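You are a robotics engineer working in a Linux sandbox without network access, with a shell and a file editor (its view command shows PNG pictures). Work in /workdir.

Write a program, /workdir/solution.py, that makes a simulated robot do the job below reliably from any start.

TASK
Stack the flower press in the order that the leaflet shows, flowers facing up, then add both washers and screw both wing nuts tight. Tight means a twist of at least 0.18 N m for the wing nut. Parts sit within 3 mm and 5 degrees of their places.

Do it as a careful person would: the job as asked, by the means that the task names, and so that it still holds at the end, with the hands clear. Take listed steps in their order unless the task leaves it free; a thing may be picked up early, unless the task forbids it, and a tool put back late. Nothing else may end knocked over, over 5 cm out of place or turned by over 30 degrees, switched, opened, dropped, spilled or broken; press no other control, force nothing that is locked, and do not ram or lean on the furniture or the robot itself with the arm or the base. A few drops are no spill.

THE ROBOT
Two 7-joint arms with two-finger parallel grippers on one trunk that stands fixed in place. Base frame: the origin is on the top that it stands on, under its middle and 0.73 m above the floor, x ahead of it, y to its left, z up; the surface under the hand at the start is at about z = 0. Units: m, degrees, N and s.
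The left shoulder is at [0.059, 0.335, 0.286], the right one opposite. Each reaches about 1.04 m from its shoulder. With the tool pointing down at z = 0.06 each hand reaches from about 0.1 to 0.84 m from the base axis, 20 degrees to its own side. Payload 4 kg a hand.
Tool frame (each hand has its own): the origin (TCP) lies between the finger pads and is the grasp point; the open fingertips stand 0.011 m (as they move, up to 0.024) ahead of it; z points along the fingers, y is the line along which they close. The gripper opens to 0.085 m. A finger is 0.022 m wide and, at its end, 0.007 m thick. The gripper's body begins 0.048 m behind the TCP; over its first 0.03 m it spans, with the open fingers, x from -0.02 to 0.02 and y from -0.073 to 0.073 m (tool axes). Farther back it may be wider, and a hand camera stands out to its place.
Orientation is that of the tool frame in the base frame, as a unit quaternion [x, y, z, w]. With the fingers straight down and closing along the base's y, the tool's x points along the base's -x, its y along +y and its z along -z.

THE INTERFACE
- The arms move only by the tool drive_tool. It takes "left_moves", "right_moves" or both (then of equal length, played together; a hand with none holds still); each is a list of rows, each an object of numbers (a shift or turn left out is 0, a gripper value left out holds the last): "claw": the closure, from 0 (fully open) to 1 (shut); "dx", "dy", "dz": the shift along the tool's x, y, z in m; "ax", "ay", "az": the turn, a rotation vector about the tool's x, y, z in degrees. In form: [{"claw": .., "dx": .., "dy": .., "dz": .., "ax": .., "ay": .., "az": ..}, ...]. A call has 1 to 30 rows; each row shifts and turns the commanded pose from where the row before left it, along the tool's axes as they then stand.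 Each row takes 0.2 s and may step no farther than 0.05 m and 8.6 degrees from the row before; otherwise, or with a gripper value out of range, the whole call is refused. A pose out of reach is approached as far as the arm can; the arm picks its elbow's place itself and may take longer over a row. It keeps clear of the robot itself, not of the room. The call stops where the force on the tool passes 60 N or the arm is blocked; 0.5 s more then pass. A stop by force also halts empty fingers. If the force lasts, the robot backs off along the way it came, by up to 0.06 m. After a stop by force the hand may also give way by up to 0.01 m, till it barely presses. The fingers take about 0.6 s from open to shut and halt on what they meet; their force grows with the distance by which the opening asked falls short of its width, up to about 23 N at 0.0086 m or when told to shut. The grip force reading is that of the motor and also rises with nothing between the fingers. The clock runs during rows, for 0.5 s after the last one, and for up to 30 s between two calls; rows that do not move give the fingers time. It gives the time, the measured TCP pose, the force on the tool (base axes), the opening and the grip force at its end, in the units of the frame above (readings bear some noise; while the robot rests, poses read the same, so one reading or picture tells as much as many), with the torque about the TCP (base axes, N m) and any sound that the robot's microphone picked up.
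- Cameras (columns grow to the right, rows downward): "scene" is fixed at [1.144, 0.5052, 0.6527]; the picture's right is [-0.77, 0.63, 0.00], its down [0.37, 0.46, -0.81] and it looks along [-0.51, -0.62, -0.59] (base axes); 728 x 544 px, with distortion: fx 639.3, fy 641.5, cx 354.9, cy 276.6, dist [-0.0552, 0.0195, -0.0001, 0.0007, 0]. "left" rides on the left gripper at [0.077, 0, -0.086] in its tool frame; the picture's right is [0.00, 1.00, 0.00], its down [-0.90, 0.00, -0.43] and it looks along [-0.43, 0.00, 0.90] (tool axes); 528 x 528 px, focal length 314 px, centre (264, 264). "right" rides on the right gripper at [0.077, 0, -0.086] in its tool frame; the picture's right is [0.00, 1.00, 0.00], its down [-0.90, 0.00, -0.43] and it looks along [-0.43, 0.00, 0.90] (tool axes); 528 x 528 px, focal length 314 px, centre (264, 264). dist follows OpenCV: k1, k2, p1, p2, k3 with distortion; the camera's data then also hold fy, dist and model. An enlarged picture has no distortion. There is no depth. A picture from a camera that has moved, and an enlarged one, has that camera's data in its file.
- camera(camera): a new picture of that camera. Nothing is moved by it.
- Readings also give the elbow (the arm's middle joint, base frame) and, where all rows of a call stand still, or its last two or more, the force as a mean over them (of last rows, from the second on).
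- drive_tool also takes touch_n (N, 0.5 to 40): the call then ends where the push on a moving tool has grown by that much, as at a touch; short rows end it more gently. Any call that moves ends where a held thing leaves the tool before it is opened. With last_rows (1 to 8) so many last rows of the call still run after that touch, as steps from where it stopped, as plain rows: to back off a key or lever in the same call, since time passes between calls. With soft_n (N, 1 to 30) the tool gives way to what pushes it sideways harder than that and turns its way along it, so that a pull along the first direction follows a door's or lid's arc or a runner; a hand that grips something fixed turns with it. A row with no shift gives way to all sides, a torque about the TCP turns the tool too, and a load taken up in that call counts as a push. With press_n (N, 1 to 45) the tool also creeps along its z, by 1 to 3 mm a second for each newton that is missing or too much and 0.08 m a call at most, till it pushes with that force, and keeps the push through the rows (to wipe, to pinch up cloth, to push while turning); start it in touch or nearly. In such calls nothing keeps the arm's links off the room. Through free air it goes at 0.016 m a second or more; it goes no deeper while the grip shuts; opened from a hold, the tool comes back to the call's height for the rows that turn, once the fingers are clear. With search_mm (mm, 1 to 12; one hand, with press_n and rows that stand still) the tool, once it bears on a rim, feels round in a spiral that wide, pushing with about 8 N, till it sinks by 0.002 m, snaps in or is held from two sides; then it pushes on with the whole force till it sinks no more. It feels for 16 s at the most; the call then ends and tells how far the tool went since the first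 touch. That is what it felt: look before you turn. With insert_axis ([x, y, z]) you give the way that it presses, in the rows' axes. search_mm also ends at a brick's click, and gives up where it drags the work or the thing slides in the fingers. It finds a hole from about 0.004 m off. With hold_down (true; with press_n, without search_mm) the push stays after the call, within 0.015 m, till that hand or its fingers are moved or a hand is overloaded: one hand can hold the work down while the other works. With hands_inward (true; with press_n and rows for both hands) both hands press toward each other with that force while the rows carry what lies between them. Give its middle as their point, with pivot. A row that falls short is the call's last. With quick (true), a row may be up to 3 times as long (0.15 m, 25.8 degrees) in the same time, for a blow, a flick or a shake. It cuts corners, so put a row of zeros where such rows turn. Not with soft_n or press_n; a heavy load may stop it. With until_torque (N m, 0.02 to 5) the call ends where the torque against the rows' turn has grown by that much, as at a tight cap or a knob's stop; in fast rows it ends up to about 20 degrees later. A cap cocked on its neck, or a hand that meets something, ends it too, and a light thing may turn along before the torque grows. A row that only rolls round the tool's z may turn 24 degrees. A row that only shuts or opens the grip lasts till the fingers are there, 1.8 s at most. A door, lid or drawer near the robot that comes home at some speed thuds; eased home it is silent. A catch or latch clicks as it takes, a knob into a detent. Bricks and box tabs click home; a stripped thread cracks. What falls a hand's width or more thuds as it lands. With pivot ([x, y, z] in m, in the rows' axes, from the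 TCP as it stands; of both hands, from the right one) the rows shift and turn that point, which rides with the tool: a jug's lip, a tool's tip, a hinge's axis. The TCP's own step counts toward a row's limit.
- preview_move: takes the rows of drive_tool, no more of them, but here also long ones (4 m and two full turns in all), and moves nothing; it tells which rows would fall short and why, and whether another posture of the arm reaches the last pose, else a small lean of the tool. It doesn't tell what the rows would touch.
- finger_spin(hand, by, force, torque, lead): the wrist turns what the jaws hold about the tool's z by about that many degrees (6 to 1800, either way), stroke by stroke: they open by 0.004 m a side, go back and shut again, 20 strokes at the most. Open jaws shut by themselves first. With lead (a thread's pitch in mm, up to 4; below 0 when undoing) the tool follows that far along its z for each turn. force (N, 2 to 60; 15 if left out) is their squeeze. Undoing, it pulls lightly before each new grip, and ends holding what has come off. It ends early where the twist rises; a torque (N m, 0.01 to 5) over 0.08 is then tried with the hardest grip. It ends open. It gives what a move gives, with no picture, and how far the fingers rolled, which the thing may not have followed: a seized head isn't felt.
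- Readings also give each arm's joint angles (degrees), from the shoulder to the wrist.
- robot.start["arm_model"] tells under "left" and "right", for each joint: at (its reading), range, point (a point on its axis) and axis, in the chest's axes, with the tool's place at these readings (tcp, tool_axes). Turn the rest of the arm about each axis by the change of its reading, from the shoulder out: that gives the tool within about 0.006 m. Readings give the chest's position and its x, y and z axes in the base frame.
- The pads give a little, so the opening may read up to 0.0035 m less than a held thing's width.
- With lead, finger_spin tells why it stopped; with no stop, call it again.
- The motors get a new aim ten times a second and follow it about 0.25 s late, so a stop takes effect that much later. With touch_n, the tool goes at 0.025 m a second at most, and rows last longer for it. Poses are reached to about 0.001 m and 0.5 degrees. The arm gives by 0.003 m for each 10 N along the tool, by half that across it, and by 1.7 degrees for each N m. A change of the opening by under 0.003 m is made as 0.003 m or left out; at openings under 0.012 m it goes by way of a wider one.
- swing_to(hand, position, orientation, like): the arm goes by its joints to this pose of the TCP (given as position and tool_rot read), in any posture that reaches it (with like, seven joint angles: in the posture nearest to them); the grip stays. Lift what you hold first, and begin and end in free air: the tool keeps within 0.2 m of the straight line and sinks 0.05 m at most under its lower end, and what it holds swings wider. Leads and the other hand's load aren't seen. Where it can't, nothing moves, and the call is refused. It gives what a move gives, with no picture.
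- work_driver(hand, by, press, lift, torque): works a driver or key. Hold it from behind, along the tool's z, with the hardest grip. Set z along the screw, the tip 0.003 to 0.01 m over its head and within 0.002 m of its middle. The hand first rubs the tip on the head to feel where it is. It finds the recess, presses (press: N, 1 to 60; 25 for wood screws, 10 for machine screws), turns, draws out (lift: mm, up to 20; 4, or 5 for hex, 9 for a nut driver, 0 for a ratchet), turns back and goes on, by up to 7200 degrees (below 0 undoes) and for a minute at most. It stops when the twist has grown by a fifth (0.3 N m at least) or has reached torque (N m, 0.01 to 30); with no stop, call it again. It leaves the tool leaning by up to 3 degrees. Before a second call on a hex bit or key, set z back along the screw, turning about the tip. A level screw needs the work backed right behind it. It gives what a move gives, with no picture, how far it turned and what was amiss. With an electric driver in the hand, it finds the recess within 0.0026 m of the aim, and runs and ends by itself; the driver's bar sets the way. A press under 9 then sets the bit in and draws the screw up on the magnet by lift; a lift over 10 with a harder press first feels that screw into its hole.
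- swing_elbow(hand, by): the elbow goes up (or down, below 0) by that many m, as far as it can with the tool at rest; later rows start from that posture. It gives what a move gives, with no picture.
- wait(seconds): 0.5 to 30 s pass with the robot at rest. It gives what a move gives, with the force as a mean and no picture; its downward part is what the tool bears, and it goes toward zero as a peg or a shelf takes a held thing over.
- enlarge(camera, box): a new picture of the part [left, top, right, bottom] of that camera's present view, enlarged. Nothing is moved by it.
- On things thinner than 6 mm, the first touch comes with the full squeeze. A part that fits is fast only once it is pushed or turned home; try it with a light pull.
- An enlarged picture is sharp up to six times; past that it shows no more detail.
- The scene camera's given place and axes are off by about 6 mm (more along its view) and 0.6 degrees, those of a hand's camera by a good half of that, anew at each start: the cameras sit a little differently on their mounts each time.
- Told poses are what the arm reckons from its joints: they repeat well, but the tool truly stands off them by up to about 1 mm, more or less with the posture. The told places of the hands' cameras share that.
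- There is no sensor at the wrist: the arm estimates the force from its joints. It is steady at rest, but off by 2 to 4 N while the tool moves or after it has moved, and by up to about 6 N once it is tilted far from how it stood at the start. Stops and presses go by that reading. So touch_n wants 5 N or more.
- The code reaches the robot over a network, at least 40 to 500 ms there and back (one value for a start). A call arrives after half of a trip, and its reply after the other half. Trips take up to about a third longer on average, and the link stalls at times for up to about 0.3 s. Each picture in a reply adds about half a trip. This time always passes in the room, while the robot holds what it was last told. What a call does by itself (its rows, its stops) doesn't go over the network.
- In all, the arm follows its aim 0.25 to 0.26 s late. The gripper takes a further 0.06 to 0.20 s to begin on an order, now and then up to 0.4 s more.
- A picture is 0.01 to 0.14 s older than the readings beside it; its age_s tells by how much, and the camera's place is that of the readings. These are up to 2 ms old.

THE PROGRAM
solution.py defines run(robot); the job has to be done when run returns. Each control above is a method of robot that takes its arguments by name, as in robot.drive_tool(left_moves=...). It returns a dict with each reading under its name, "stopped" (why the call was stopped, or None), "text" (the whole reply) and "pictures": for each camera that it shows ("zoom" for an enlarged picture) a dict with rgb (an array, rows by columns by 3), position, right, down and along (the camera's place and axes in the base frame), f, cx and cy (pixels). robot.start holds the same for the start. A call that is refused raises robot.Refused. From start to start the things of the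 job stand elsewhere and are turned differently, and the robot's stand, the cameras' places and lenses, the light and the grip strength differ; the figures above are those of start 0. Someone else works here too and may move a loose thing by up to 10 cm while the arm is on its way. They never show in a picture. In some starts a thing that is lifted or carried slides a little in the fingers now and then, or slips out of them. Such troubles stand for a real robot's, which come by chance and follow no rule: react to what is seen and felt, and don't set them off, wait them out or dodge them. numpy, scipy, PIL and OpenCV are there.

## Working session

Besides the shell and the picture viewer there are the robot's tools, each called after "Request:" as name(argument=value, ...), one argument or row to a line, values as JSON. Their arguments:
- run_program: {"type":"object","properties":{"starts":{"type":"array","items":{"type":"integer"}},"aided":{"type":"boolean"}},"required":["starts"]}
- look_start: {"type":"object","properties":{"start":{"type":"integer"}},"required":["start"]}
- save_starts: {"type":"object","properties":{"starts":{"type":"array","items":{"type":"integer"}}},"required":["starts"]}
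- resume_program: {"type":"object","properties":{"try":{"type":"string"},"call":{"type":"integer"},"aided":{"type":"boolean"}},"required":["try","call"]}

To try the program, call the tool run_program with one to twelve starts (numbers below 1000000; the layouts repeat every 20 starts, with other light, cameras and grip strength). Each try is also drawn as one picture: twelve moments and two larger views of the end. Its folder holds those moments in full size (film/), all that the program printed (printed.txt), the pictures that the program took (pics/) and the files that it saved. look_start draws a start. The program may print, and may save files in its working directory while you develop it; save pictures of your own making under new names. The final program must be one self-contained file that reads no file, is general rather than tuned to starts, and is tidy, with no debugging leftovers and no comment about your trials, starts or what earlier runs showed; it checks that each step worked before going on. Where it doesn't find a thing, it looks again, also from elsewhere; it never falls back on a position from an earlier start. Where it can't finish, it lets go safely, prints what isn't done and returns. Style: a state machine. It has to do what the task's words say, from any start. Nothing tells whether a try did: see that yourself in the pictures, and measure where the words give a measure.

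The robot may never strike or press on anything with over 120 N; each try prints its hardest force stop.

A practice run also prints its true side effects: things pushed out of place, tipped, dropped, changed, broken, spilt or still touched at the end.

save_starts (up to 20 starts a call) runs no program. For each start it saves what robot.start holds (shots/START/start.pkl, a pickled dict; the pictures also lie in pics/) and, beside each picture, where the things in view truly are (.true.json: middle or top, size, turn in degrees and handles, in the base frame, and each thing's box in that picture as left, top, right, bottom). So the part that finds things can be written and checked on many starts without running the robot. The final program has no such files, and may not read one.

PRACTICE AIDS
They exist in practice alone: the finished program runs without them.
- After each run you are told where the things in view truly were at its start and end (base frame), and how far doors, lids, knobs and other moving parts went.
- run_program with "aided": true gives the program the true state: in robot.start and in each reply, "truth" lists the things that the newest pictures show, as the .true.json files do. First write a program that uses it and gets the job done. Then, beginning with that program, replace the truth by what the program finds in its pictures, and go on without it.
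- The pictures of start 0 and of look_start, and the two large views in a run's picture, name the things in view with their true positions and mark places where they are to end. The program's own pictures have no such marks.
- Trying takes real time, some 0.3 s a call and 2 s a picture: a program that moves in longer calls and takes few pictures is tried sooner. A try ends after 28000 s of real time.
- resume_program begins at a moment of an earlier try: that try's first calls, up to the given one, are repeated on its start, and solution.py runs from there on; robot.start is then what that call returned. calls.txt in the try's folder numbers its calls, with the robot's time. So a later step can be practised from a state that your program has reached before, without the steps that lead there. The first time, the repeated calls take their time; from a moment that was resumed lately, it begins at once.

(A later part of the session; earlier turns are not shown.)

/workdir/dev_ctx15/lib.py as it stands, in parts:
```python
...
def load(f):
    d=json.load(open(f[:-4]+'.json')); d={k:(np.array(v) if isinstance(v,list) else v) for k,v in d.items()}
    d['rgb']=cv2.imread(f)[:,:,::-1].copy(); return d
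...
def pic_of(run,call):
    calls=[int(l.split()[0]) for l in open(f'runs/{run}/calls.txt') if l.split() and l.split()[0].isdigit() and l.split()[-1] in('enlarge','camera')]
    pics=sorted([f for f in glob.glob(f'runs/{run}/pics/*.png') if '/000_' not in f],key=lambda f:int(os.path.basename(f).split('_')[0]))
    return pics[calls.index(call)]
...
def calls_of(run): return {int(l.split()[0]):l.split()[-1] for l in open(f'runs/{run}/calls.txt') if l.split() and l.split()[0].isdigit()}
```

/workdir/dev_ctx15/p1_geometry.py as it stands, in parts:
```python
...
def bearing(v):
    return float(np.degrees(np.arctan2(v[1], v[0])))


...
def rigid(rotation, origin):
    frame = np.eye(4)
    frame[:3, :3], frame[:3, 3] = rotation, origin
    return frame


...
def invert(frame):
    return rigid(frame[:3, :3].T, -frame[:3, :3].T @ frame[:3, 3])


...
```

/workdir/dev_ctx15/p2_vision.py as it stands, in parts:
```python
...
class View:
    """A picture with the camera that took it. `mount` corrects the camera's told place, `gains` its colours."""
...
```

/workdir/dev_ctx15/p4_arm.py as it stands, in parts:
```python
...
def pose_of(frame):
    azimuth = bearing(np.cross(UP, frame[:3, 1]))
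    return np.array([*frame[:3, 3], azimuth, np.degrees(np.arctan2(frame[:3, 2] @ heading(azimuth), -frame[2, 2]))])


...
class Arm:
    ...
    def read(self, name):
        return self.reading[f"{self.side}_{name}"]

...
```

View /workdir/runs/052_start2001/film.png

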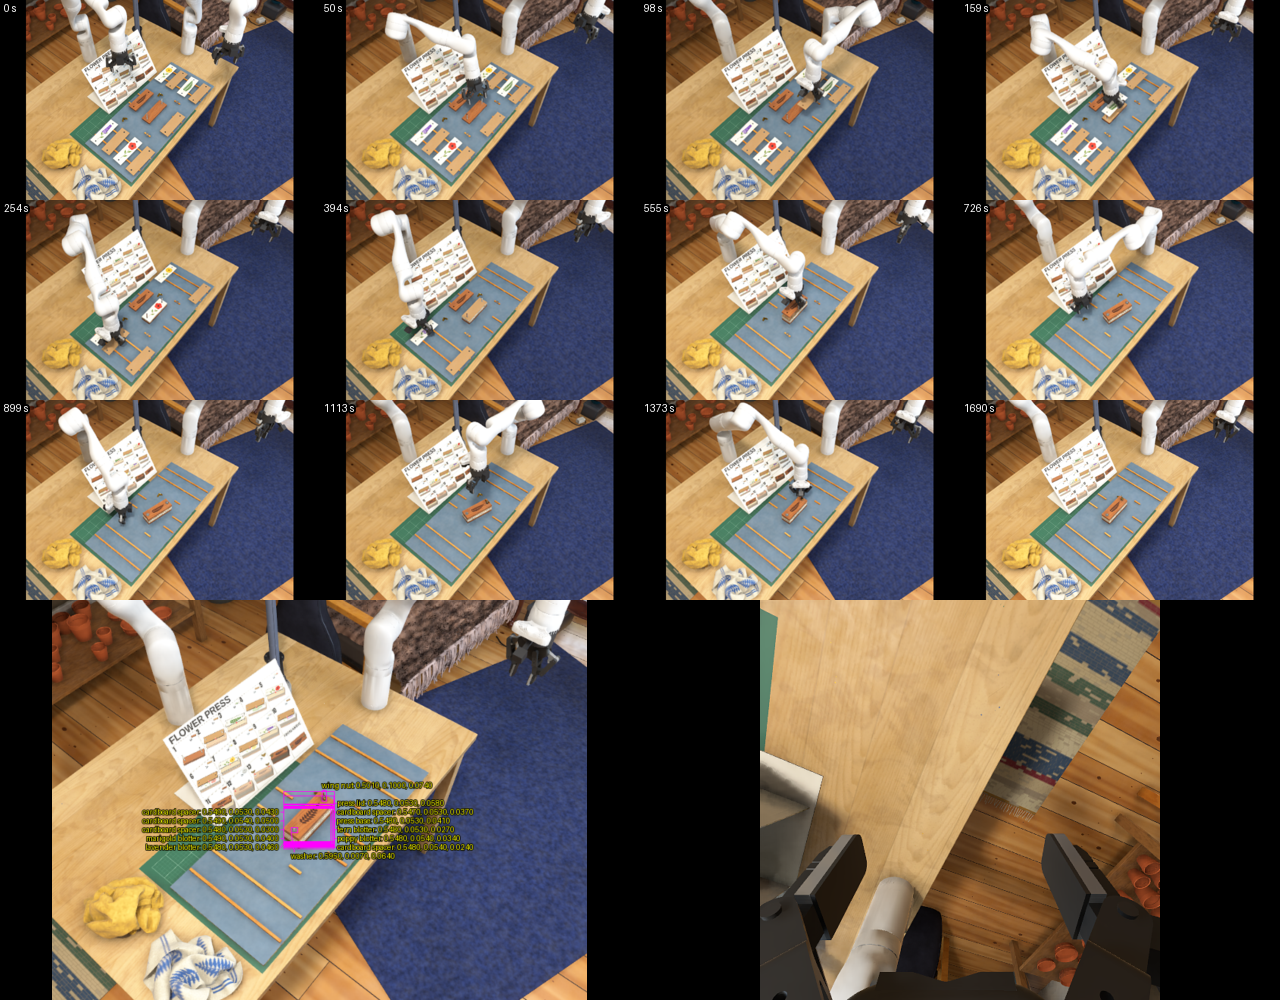

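View /workdir/runs/052_start2018/film.png

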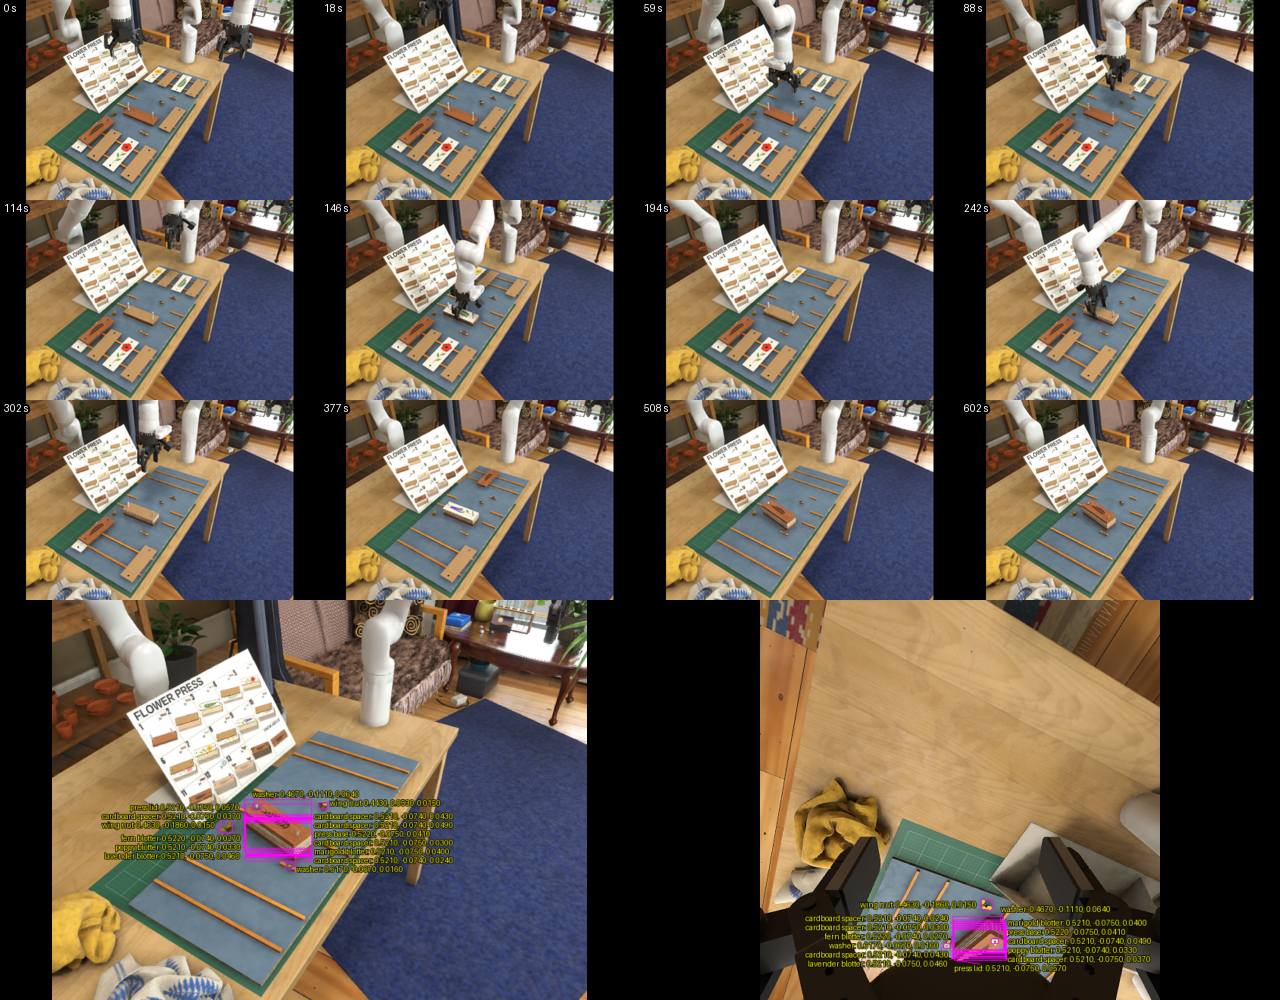

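```bash
cd /workdir && cat mont.py && cat > /tmp/l.py <<'E'
exec(open('dev/lib.py').read())
run=sys.argv[1]; a,b=int(sys.argv[2]),int(sys.argv[3])
T={int(l.split()[0]):l.split()[1] for l in open(f'runs/{run}/calls.txt') if l.split() and l.split()[0].isdigit()}
C=calls_of(run)
for n in range(a,b+1):
    if n in C and C[n] in('camera','enlarge'):
        f=pic_of(run,n); d=json.load(open(f[:-4]+'.json'))
        v=View(load(f)); c=v.told
        cam=rigid(Rotation.from_matrix(np.array([[0,1,0],[-.903,0,-.43],[-.43,0,.903]]).T).as_matrix(),(0.077,0,-0.086))
        print(n,T[n],os.path.basename(f),pose_of(c@invert(cam)).round(3) if C[n]=='camera' else '')
E
python3 /tmp/l.py 052_start2018 300 424; echo; python3 /tmp/l.py 052_start2001 330 789
```

```text
import sys,cv2,numpy as np
def mont(files,out,cols=3,size=None,label=True):
    ims=[]
    for f in files:
        im=cv2.imread(f) if isinstance(f,str) else f
        if size: 
            s=size/max(im.shape[:2]); im=cv2.resize(im,None,fx=s,fy=s,interpolation=cv2.INTER_AREA if s<1 else cv2.INTER_CUBIC)
        if label and isinstance(f,str): cv2.putText(im,f.split('/')[-1][:-4],(5,18),0,0.55,(0,255,255),2)
        ims.append(im)
    h=max(i.shape[0] for i in ims); w=max(i.shape[1] for i in ims)
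    cols=min(cols,len(ims)); rows=(len(ims)+cols-1)//cols
    M=np.zeros((rows*h,cols*w,3),np.uint8)
    for k,i in enumerate(ims): M[k//cols*h:k//cols*h+i.shape[0],k%cols*w:k%cols*w+i.shape[1]]=i
    cv2.imwrite(out,M)
if __name__=='__main__':
    mont(sys.argv[4:],sys.argv[1],int(sys.argv[2]),int(sys.argv[3]) or None)
300 431.7 339_zoom.png 
302 432.7 341_right.png [ 0.509 -0.064  0.091 46.546 -0.63 ]
306 436.1 345_right.png [ 0.509 -0.065  0.128 46.024 -0.603]
308 437.8 347_right.png [ 0.473 -0.005  0.258 46.036 -0.057]
311 447.0 351_left.png [   0.424    0.122    0.118 -130.002   -0.085]
312 447.2 352_zoom.png 
314 449.5 354_zoom.png 
322 458.9 362_zoom.png 
329 482.0 370_zoom.png 
333 485.2 374_zoom.png 
335 486.9 376_left.png [   0.617   -0.074    0.114 -141.365   -0.205]
336 487.1 377_zoom.png 
338 488.8 379_zoom.png 
346 499.5 387_zoom.png 
348 501.0 389_left.png [   0.512   -0.065    0.26  -134.342   -0.143]
350 503.6 391_zoom.png 
353 512.4 395_right.png [   0.614   -0.071    0.26  -104.002   -0.241]
357 525.3 399_left.png [  0.613  -0.07    0.115 -40.158  -0.326]
358 525.5 400_zoom.png 
360 528.0 402_zoom.png 
372 541.9 415_zoom.png 
374 543.5 417_left.png [ 0.564 -0.084  0.254 16.197 11.861]
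376 546.0 419_left.png [  0.619  -0.066   0.118 -20.077   0.106]
377 546.2 420_zoom.png 
379 548.1 422_zoom.png 
389 561.3 432_zoom.png 
391 564.1 435_left.png [ 0.567 -0.08   0.254 15.87  12.257]
393 566.9 437_left.png [  0.619  -0.064   0.117 -20.249   0.134]
394 567.1 438_zoom.png 
396 569.0 440_zoom.png 
408 581.7 452_zoom.png 
410 584.5 454_left.png [ 0.567 -0.079  0.254 16.065 12.132]
412 586.9 456_left.png [  0.618  -0.064   0.117 -29.853   0.148]
413 587.1 457_zoom.png 
415 588.9 459_zoom.png 

332 598.0 378_zoom.png 
334 600.9 380_right.png [ 0.683 -0.003  0.116 39.901 10.262]
335 601.6 381_zoom.png 
337 604.2 383_zoom.png 
345 616.8 392_zoom.png 
354 644.1 401_zoom.png 
358 649.8 406_zoom.png 
362 659.4 410_zoom.png 
365 669.4 413_zoom.png 
367 673.1 415_zoom.png 
368 674.5 416_zoom.png 
371 686.6 420_left.png [   0.546    0.057    0.259 -134.066   -0.082]
373 696.7 422_zoom.png 
375 702.7 424_zoom.png 
377 706.7 426_zoom.png 
378 708.5 427_zoom.png 
380 711.3 429_left.png [   0.382    0.215    0.254 -134.27    12.073]
382 721.1 431_left.png [   0.575   -0.118    0.118 -147.799   -0.049]
383 725.5 432_zoom.png 
395 748.3 445_left.png [   0.574   -0.119    0.118 -150.143    0.048]
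396 753.6 446_zoom.png 
399 767.5 450_right.png [   0.581   -0.114    0.117 -104.425   -0.282]
400 771.7 451_zoom.png 
414 796.2 465_right.png [   0.58    -0.116    0.116 -105.349    0.023]
415 799.8 466_zoom.png 
427 820.9 479_right.png [  0.582  -0.107   0.117 -70.555  -0.196]
428 824.1 480_zoom.png 
431 837.6 483_left.png [  0.577  -0.097   0.12  -59.402  -0.003]
432 841.9 484_zoom.png 
445 865.6 498_left.png [  0.577  -0.096   0.118 -58.238   0.002]
448 880.2 501_right.png [  0.584  -0.122   0.116 -96.154  -0.075]
449 885.0 502_zoom.png 
463 908.1 517_right.png [  0.583  -0.121   0.116 -98.508  -0.07 ]
464 912.5 518_zoom.png 
478 936.0 532_right.png [   0.585   -0.119    0.116 -102.927   -0.01 ]
479 937.3 533_zoom.png 
487 956.4 542_zoom.png 
488 957.1 543_zoom.png 
497 976.8 552_zoom.png 
512 1020.9 568_zoom.png 
527 1065.6 584_zoom.png 
539 1101.0 596_zoom.png 
542 1113.9 600_left.png [   0.562    0.069    0.262 -133.971   -0.219]
547 1134.3 605_zoom.png 
556 1146.2 614_zoom.png 
566 1165.7 624_zoom.png 
576 1185.3 635_zoom.png 
602 1224.7 661_zoom.png 
629 1261.5 689_zoom.png 
637 1291.0 697_left.png [   0.562    0.07     0.26  -133.877   -0.075]
646 1308.4 707_left.png [   0.548    0.055    0.26  -133.938   -0.175]
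649 1320.1 710_right.png [ 0.643 -0.174  0.116 47.856  0.   ]
651 1323.8 712_right.png [ 0.61  -0.207  0.116 40.002 -0.026]
653 1329.0 714_right.png [ 0.426  0.098  0.116 -0.093  0.167]
654 1331.0 715_zoom.png 
668 1356.7 729_right.png [0.425 0.096 0.116 5.398 0.127]
669 1359.4 730_zoom.png 
683 1384.6 745_right.png [ 0.436  0.098  0.116 -5.563 -0.094]
684 1386.6 746_zoom.png 
698 1412.9 760_right.png [ 0.501 -0.05   0.116 56.059  0.102]
702 1424.2 764_zoom.png 
704 1428.8 766_zoom.png 
706 1434.8 768_zoom.png 
707 1436.7 769_zoom.png 
709 1439.6 771_left.png [ 0.501 -0.049  0.259 45.818  0.2  ]
711 1447.4 774_left.png [ 0.542  0.317  0.117 55.881  0.065]
713 1452.5 776_left.png [ 0.499  0.198  0.117 40.177  0.004]
714 1455.1 777_zoom.png 
716 1460.4 779_left.png [ 0.474  0.388  0.117 39.686 -0.01 ]
718 1464.8 781_left.png [ 0.493  0.326  0.117 63.84   0.372]
721 1470.4 784_zoom.png 
723 1475.3 786_zoom.png 
725 1480.7 788_zoom.png 
726 1482.3 789_zoom.png 
728 1486.5 791_left.png [ 0.494  0.325  0.26  45.844  0.068]
730 1496.4 793_left.png [  0.525   0.332   0.118 105.741   0.058]
731 1502.0 794_zoom.png 
733 1508.2 796_left.png [ 0.581  0.354  0.118 31.914  0.101]
734 1511.0 797_zoom.png 
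736 1518.0 799_left.png [  0.534   0.318   0.118 -44.163  -0.423]
738 1527.8 802_left.png [ 0.588  0.287  0.118 47.772  0.008]
739 1533.1 803_zoom.png 
741 1538.9 805_left.png [ 0.697  0.186  0.118 -0.055  0.103]
742 1544.9 806_zoom.png 
744 1551.5 808_left.png [ 0.665  0.113  0.118 47.79   0.211]
746 1561.5 810_left.png [ 0.636  0.239  0.118 91.949  0.186]
747 1566.0 811_zoom.png 
749 1572.1 813_left.png [ 0.621  0.187  0.118 47.938  0.329]
752 1582.4 816_zoom.png 
754 1587.9 818_zoom.png 
756 1591.5 820_zoom.png 
757 1592.9 821_zoom.png 
759 1595.8 823_left.png [   0.621    0.186    0.26  -133.987   -0.041]
761 1605.9 825_left.png [  0.487   0.371   0.118 -75.846  -0.339]
762 1610.0 826_zoom.png 
764 1617.2 829_left.png [  0.642   0.377   0.118 -99.847  -0.023]
766 1626.3 831_left.png [   0.715    0.394    0.118 -139.738   -0.056]
770 1642.9 835_zoom.png 
772 1647.5 837_zoom.png 
774 1652.5 839_zoom.png 
775 1653.9 840_zoom.png 
777 1658.7 842_right.png [ 0.69  -0.139  0.253 75.824 12.193]
780 1666.5 845_zoom.png 
782 1670.4 847_zoom.png 
784 1674.1 849_zoom.png 
785 1675.9 850_zoom.png 
787 1678.8 852_right.png [ 0.654 -0.175  0.252 46.045 12.067]
```

```bash
cd /workdir && P=runs/052_start2018/pics; python3 mont.py v/a1.png 4 380 $P/376_left.png $P/377_zoom.png $P/379_zoom.png $P/389_left.png $P/399_left.png $P/402_zoom.png $P/417_left.png $P/419_left.png $P/422_zoom.png $P/437_left.png $P/456_left.png $P/459_zoom.png; sed -n 333,424p runs/052_start2018/calls.txt | tr '\n' ';' | sed 's/ s drive_tool/d/g'
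```

```text
333 485.2 s enlarge;334 486.9d;335 486.9 s camera;336 487.1 s enlarge;337 488.7d;338 488.8 s enlarge;339 490.4d;340 491.4d;341 493.8d;342 495.4d;343 496.6d;344 497.4d;345 499.4d;346 499.5 s enlarge;347 500.9d;348 501.0 s camera;349 503.6d;350 503.6 s enlarge;351 508.3d;352 512.3d;353 512.4 s camera;354 517.0d;355 520.8 s swing_to;356 525.2d;357 525.3 s camera;358 525.5 s enlarge;359 527.9d;360 528.0 s enlarge;361 529.8d;362 530.7d;363 531.6d;364 532.4d;365 533.5d;366 534.7d;367 535.5d;368 536.6d;369 538.1d;370 539.1d;371 541.8d;372 541.9 s enlarge;373 543.4d;374 543.5 s camera;375 545.9d;376 546.0 s camera;377 546.2 s enlarge;378 548.0d;379 548.1 s enlarge;380 549.7d;381 550.7d;382 551.5d;383 552.8d;384 553.6d;385 554.8d;386 556.2d;387 557.4d;388 561.3d;389 561.3 s enlarge;390 564.1d;391 564.1 s camera;392 566.8d;393 566.9 s camera;394 567.1 s enlarge;395 568.9d;396 569.0 s enlarge;397 570.8d;398 571.7d;399 572.6d;400 573.4d;401 574.1d;402 575.4d;403 576.2d;404 577.5d;405 578.7d;406 579.8d;407 581.6d;408 581.7 s enlarge;409 584.4d;410 584.5 s camera;411 586.9d;412 586.9 s camera;413 587.1 s enlarge;414 588.8d;415 588.9 s enlarge;416 590.6d;417 591.6d;418 592.4d;419 593.5d;420 594.3d;421 595.4d;422 596.6d;423 597.6d;424 602.4d;
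```

View /workdir/v/a1.png

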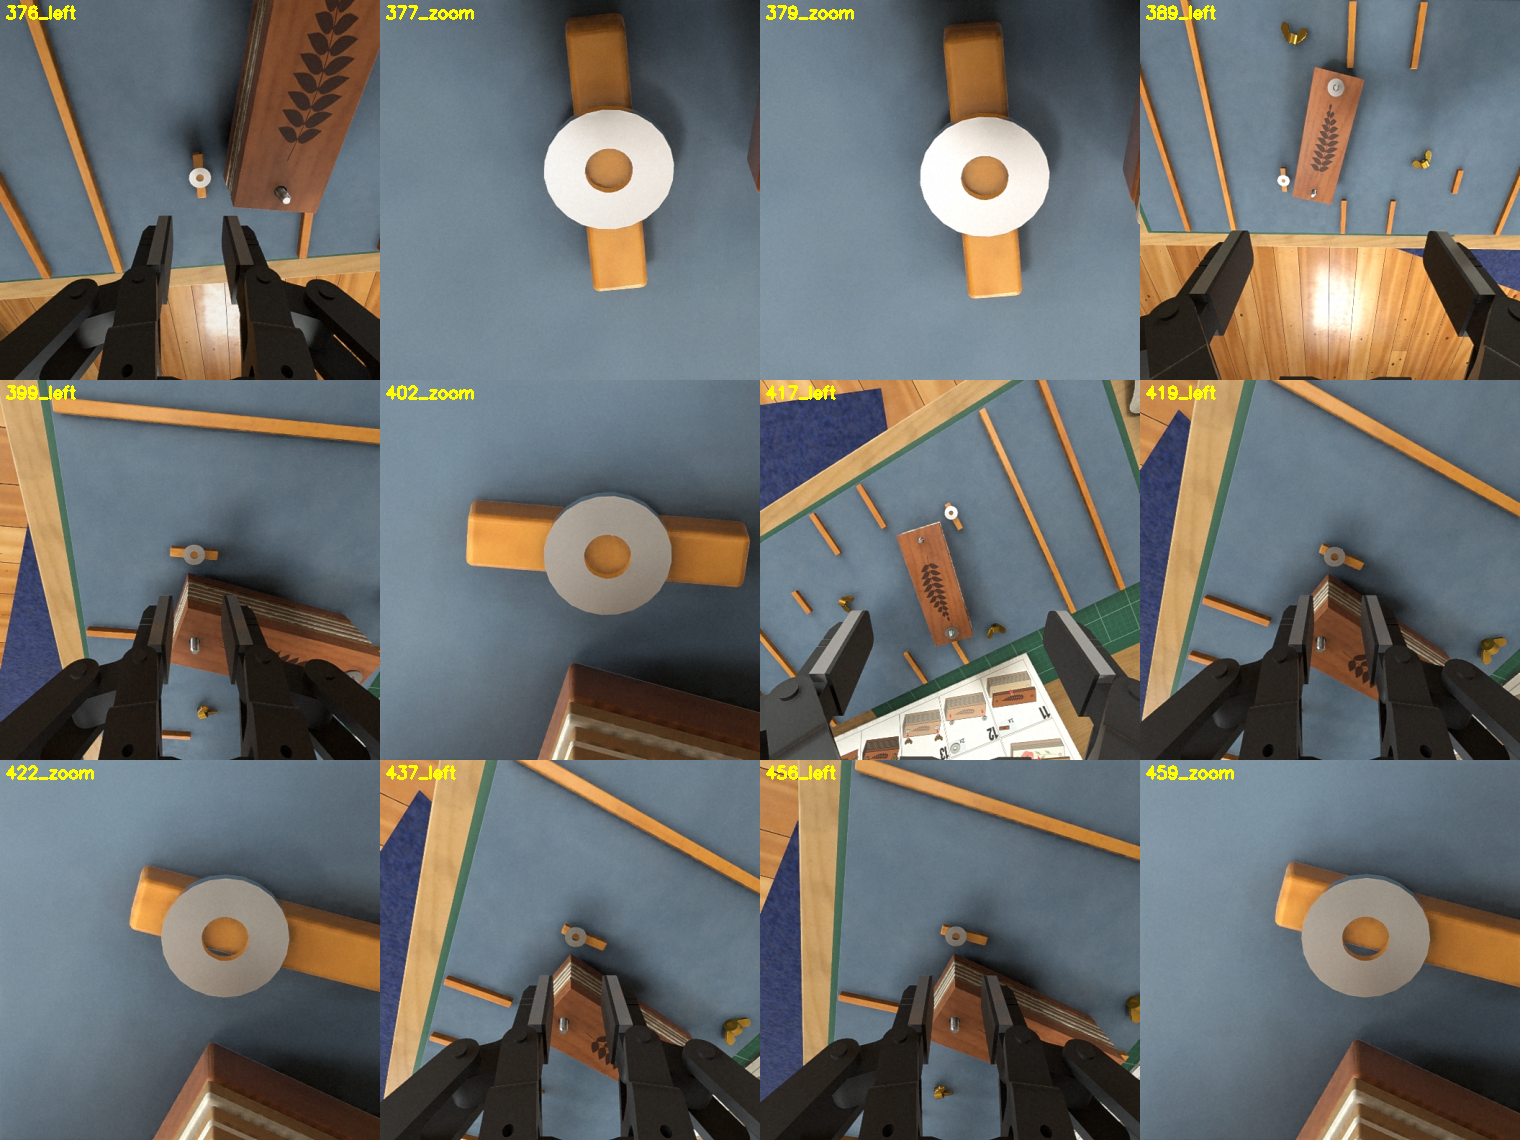

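```bash
cd /workdir && P=runs/052_start2018/pics; python3 mont.py v/a1.png 4 380 $P/341_right.png $P/345_right.png $P/347_right.png $P/351_left.png $P/362_zoom.png $P/370_zoom.png $P/374_zoom.png $P/376_left.png; sed -n 306,335p runs/052_start2018/calls.txt | tr '\n' ';' | sed 's/ s drive_tool/d/g'; cat > /tmp/z.py <<'E'
exec(open('dev/lib.py').read())
for f in sys.argv[1:]:
    v=View(load(f)); print(f,v.told[:3,3],bearing(v.told[:3,0]),v.told[:3,2])
E
python3 /tmp/z.py $P/362_zoom.png $P/370_zoom.png $P/374_zoom.png; ls runs/052_start2018/film
```

```text
306 436.1 s camera;307 437.8d;308 437.8 s camera;309 442.9d;310 446.9d;311 447.0 s camera;312 447.2 s enlarge;313 449.4d;314 449.5 s enlarge;315 451.0d;316 452.1d;317 452.9d;318 453.8d;319 454.8d;320 456.5d;321 458.9d;322 458.9 s enlarge;323 460.0d;324 461.5d;325 462.3d;326 463.4d;327 481.1d;328 481.9d;329 482.0 s enlarge;330 483.6d;331 484.3d;332 485.1d;333 485.2 s enlarge;334 486.9d;335 486.9 s camera;runs/052_start2018/pics/362_zoom.png [ 0.4261 -0.1427  0.2028] 129.73260280983678 [ 0.333   0.2776 -0.9012]
runs/052_start2018/pics/370_zoom.png [ 0.4066 -0.1608  0.1737] 129.71765969333975 [ 0.3417  0.2787 -0.8975]
runs/052_start2018/pics/374_zoom.png [ 0.4268 -0.1416  0.1997] 128.74799524069363 [ 0.3451  0.272  -0.8983]
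00_0s.png
01_18s.png
02_59s.png
03_88s.png
04_114s.png
05_146s.png
06_194s.png
07_242s.png
08_302s.png
09_377s.png
10_508s.png
11_602s.png
```

View /workdir/v/a1.png

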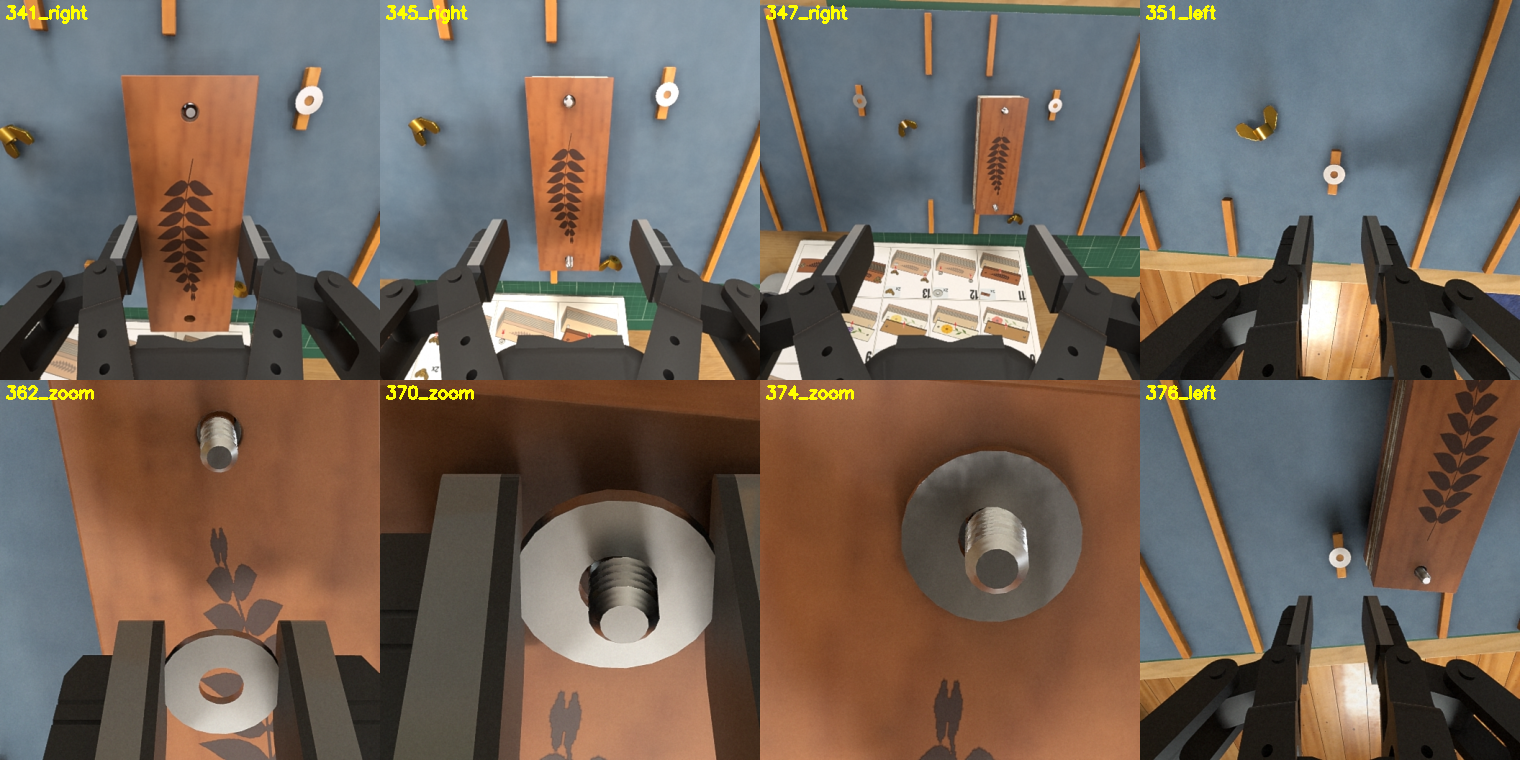

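```bash
cd /workdir && P=runs/052_start2001/pics; python3 mont.py v/a1.png 5 300 $P/431_left.png $P/432_zoom.png $P/446_zoom.png $P/451_zoom.png $P/466_zoom.png $P/480_zoom.png $P/484_zoom.png $P/498_left.png $P/502_zoom.png $P/518_zoom.png $P/533_zoom.png $P/710_right.png $P/714_right.png $P/715_zoom.png $P/730_zoom.png $P/745_right.png $P/746_zoom.png $P/760_right.png $P/771_left.png $P/774_left.png; grep -B3 -A3 felt runs/0[45]*/printed.txt | cut -c1-220 | grep -v " q " | tail -60
```

```text
runs/050_start1001/printed.txt:     felt l p [500.1  99.7  89.2] [50.2 -0.7] err [-0.   0.2 -0.4] F [0.7, 2.3, 0.2] w 0.0176  
runs/050_start1001/printed.txt-     bolt [-1.893 -0.75 ]
runs/050_start1001/printed.txt-     in hand [ 0.4 -0.   0.7] [ 0.8 -1.5 -0. ] 0.862
runs/050_start1001/printed.txt-> check_washer ('washer', 1) t 451.4 n 334 cpu 74
--
runs/050_start1014/printed.txt-     in hand [ 0.1 -0.1 -0.2] [0.3 3.6 0. ] 0.966
runs/050_start1014/printed.txt-     stop r p [430.   33.2  89.7] [-70.3  11.1] err [0.6 0.  3.9] F [0.2, -1.2, 1.0] w 0.0176 stopped in row 1 (right hand): the force on the tool changed by as much as was asked; the  
runs/050_start1014/printed.txt-     entered r p [430.   33.2  89.7] [-70.3  11.1] err [0. 0. 0.] F [0.2, -1.2, 1.0] w 0.0176 stopped in row 1 (right hand): the force on the tool changed by as much as was asked; the  
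runs/050_start1014/printed.txt:     felt r p [432.7  34.3  89.4] [-70.   11.1] err [-0.2 -0.4 -1.8] F [1.4, 1.3, 3.6] w 0.0164  
runs/050_start1014/printed.txt-     bolt [1.232 5.474]
runs/050_start1014/printed.txt-     in hand [-2.7 -0.  -1.3] [-1.4 -2.3 -0. ] 0.821
runs/050_start1014/printed.txt-Setback: the washer did not go over the bolt.
--
runs/050_start1014/printed.txt-     in hand [ 0.9 -0.   1.2] [ 0.2  2.3 -0. ] 0.982
runs/050_start1014/printed.txt-     stop r p [431.4  34.8  92.9] [-69.7  11.4] err [ 0.8 -0.1  6.6] F [0.0, -1.0, 0.4] w 0.0164 stopped in row 1 (right hand): the force on the tool changed by as much as was asked; the  
runs/050_start1014/printed.txt-     entered r p [431.4  34.8  92.9] [-69.7  11.4] err [0. 0. 0.] F [0.0, -1.0, 0.4] w 0.0164 stopped in row 1 (right hand): the force on the tool changed by as much as was asked; the  
runs/050_start1014/printed.txt:     felt r p [428.3  30.3  89.7] [-69.9  11.2] err [-1.6 -1.8 -1.7] F [0.7, -0.3, 2.5] w 0.0164  
runs/050_start1014/printed.txt-     bolt [-2.576 -1.848]
runs/050_start1014/printed.txt-     in hand [-0.7  0.1 -0.5] [-0.7 -2.8 -0. ] 0.895
runs/050_start1014/printed.txt-Setback: the washer did not go over the bolt.
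--
runs/050_start1014/printed.txt-     in hand [-0.3  0.  -0.6] [-0.6  0.3 -0. ] 0.982
runs/050_start1014/printed.txt-     stop r p [428.3  26.3  89.4] [79.1  8.5] err [ 0.3 -0.3  1.9] F [0.0, -0.7, 2.0] w 0.0164 stopped in row 1 (right hand): the force on the tool changed by as much as was asked; the  
runs/050_start1014/printed.txt-     entered r p [428.3  26.3  89.4] [79.1  8.5] err [0. 0. 0.] F [0.0, -0.7, 2.0] w 0.0164 stopped in row 1 (right hand): the force on the tool changed by as much as was asked; the  
runs/050_start1014/printed.txt:     felt r p [429.7  24.8  89.3] [79.   9.2] err [ 0.1 -2.9 -1.8] F [-0.9, 3.4, 4.3] w 0.0164  
runs/050_start1014/printed.txt-     bolt [ 1.36  -1.399]
runs/050_start1014/printed.txt-     in hand [-0.9  0.1 -1.7] [-0.1  1.8  0. ] 0.931
runs/050_start1014/printed.txt-> check_washer ('washer', 1) t 493.9 n 353 cpu 61
--
runs/050_start1014/printed.txt-     in hand [ 0.3 -0.5  0.8] [ 0.1 -0.6  0. ] 0.983
runs/050_start1014/printed.txt-     stop r p [537.7 -49.6  92.6] [49.8 -0.7] err [0.1 0.3 4.1] F [0.4, -0.4, 0.7] w 0.0176 stopped in row 1 (right hand): the force on the tool changed by as much as was asked; the  
runs/050_start1014/printed.txt-     entered r p [537.7 -49.6  92.6] [49.8 -0.7] err [0. 0. 0.] F [0.4, -0.4, 0.7] w 0.0176 stopped in row 1 (right hand): the force on the tool changed by as much as was asked; the  
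runs/050_start1014/printed.txt:     felt r p [536.4 -48.   87.7] [49.5 -0.6] err [-0.2  1.6 -2.5] F [2.3, -4.1, 4.0] w 0.0167  
runs/050_start1014/printed.txt-     bolt [-1.259  0.688]
runs/050_start1014/printed.txt-     in hand [-0.1 -0.1  1.6] [ 0.   1.4 -0. ] 0.828
runs/050_start1014/printed.txt-> check_washer ('washer', -1) t 539.2 n 380 cpu 65
--
runs/050_start1022/printed.txt-     stop l p [ 348.8 -193.7   93.5] [10.1  4.9] err [-0.7 -0.1  4.5] F [0.5, -2.1, 1.2] w 0.0177 stopped in row 1 (left hand): the force on the tool changed by as much as was asked; the c 
runs/050_start1022/printed.txt-     entered l p [ 348.8 -193.7   93.5] [10.1  4.9] err [0. 0. 0.] F [0.5, -2.1, 1.2] w 0.0177 stopped in row 1 (left hand): the force on the tool changed by as much as was asked; the c 
runs/050_start1022/printed.txt-     stop l p [ 351.  -191.3   88.1] [10.   4.6] err [ 2.2  2.4 -5.4] F [0.3, -0.9, 1.4] w 0.0168 stopped in row 1 (left hand): it sank and bears again, or is held from two sides; the comm 
runs/050_start1022/printed.txt:     felt l p [ 350.9 -191.    89.3] [10.   4.7] err [-0.1  0.3 -0.8] F [0.9, -1.2, -0.3] w 0.0168  
runs/050_start1022/printed.txt-     bolt [1.075 2.075]
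runs/050_start1022/printed.txt-     in hand [ 0.2 -0.1  1.2] [ -2.9 -20.9  -0. ] 0.897
runs/050_start1022/printed.txt-> check_washer ('washer', -1) t 458.1 n 350 cpu 64
--
runs/051_start1047/printed.txt-     in hand [0.4 0.3 0.1] [ 0.2  0.3 -0. ] 0.931
runs/051_start1047/printed.txt-     stop l p [422.1 -28.4  93.6] [50.1  0.3] err [0.3 0.  5.1] F [0.0, 0.8, -1.1] w 0.0175 stopped in row 1 (left hand): the force on the tool changed by as much as was asked; the c 
runs/051_start1047/printed.txt-     entered l p [422.1 -28.4  93.6] [50.1  0.3] err [0. 0. 0.] F [0.0, 0.8, -1.1] w 0.0175 stopped in row 1 (left hand): the force on the tool changed by as much as was asked; the c 
runs/051_start1047/printed.txt:     felt l p [425. -32.  88.] [49.9  0.6] err [-1.5 -1.3 -2. ] F [-0.6, 2.4, -0.5] w 0.0175  
runs/051_start1047/printed.txt-     bolt [ 3.68  -3.525]
runs/051_start1047/printed.txt-     over the bolt 0.476 68.658 0.672
runs/051_start1047/printed.txt-> check_washer ('washer', 1) t 408.3 n 304 cpu 43
--
runs/051_start1048/printed.txt-     bolt [0.025 1.59 ]
runs/051_start1048/printed.txt-     in hand [-0.1 -0.   1.6] [ 0.3 -1.   0. ] 0.983
runs/051_start1048/printed.txt-     entered r p [573.  -24.2  89.1] [49.7  8.9] err [-0.  -0.3  1. ] F [0.6, -0.2, -0.5] w 0.0176  
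runs/051_start1048/printed.txt:     felt r p [570.  -24.   88.6] [49.7  9. ] err [-0.2 -0.2 -1.9] F [2.2, -0.5, 2.6] w 0.0176  
runs/051_start1048/printed.txt-     bolt [-2.298  0.068]
runs/051_start1048/printed.txt-     over the bolt 0.666 71.747 0.746
runs/051_start1048/printed.txt-> check_washer ('washer', -1) t 452.0 n 346 cpu 52
```

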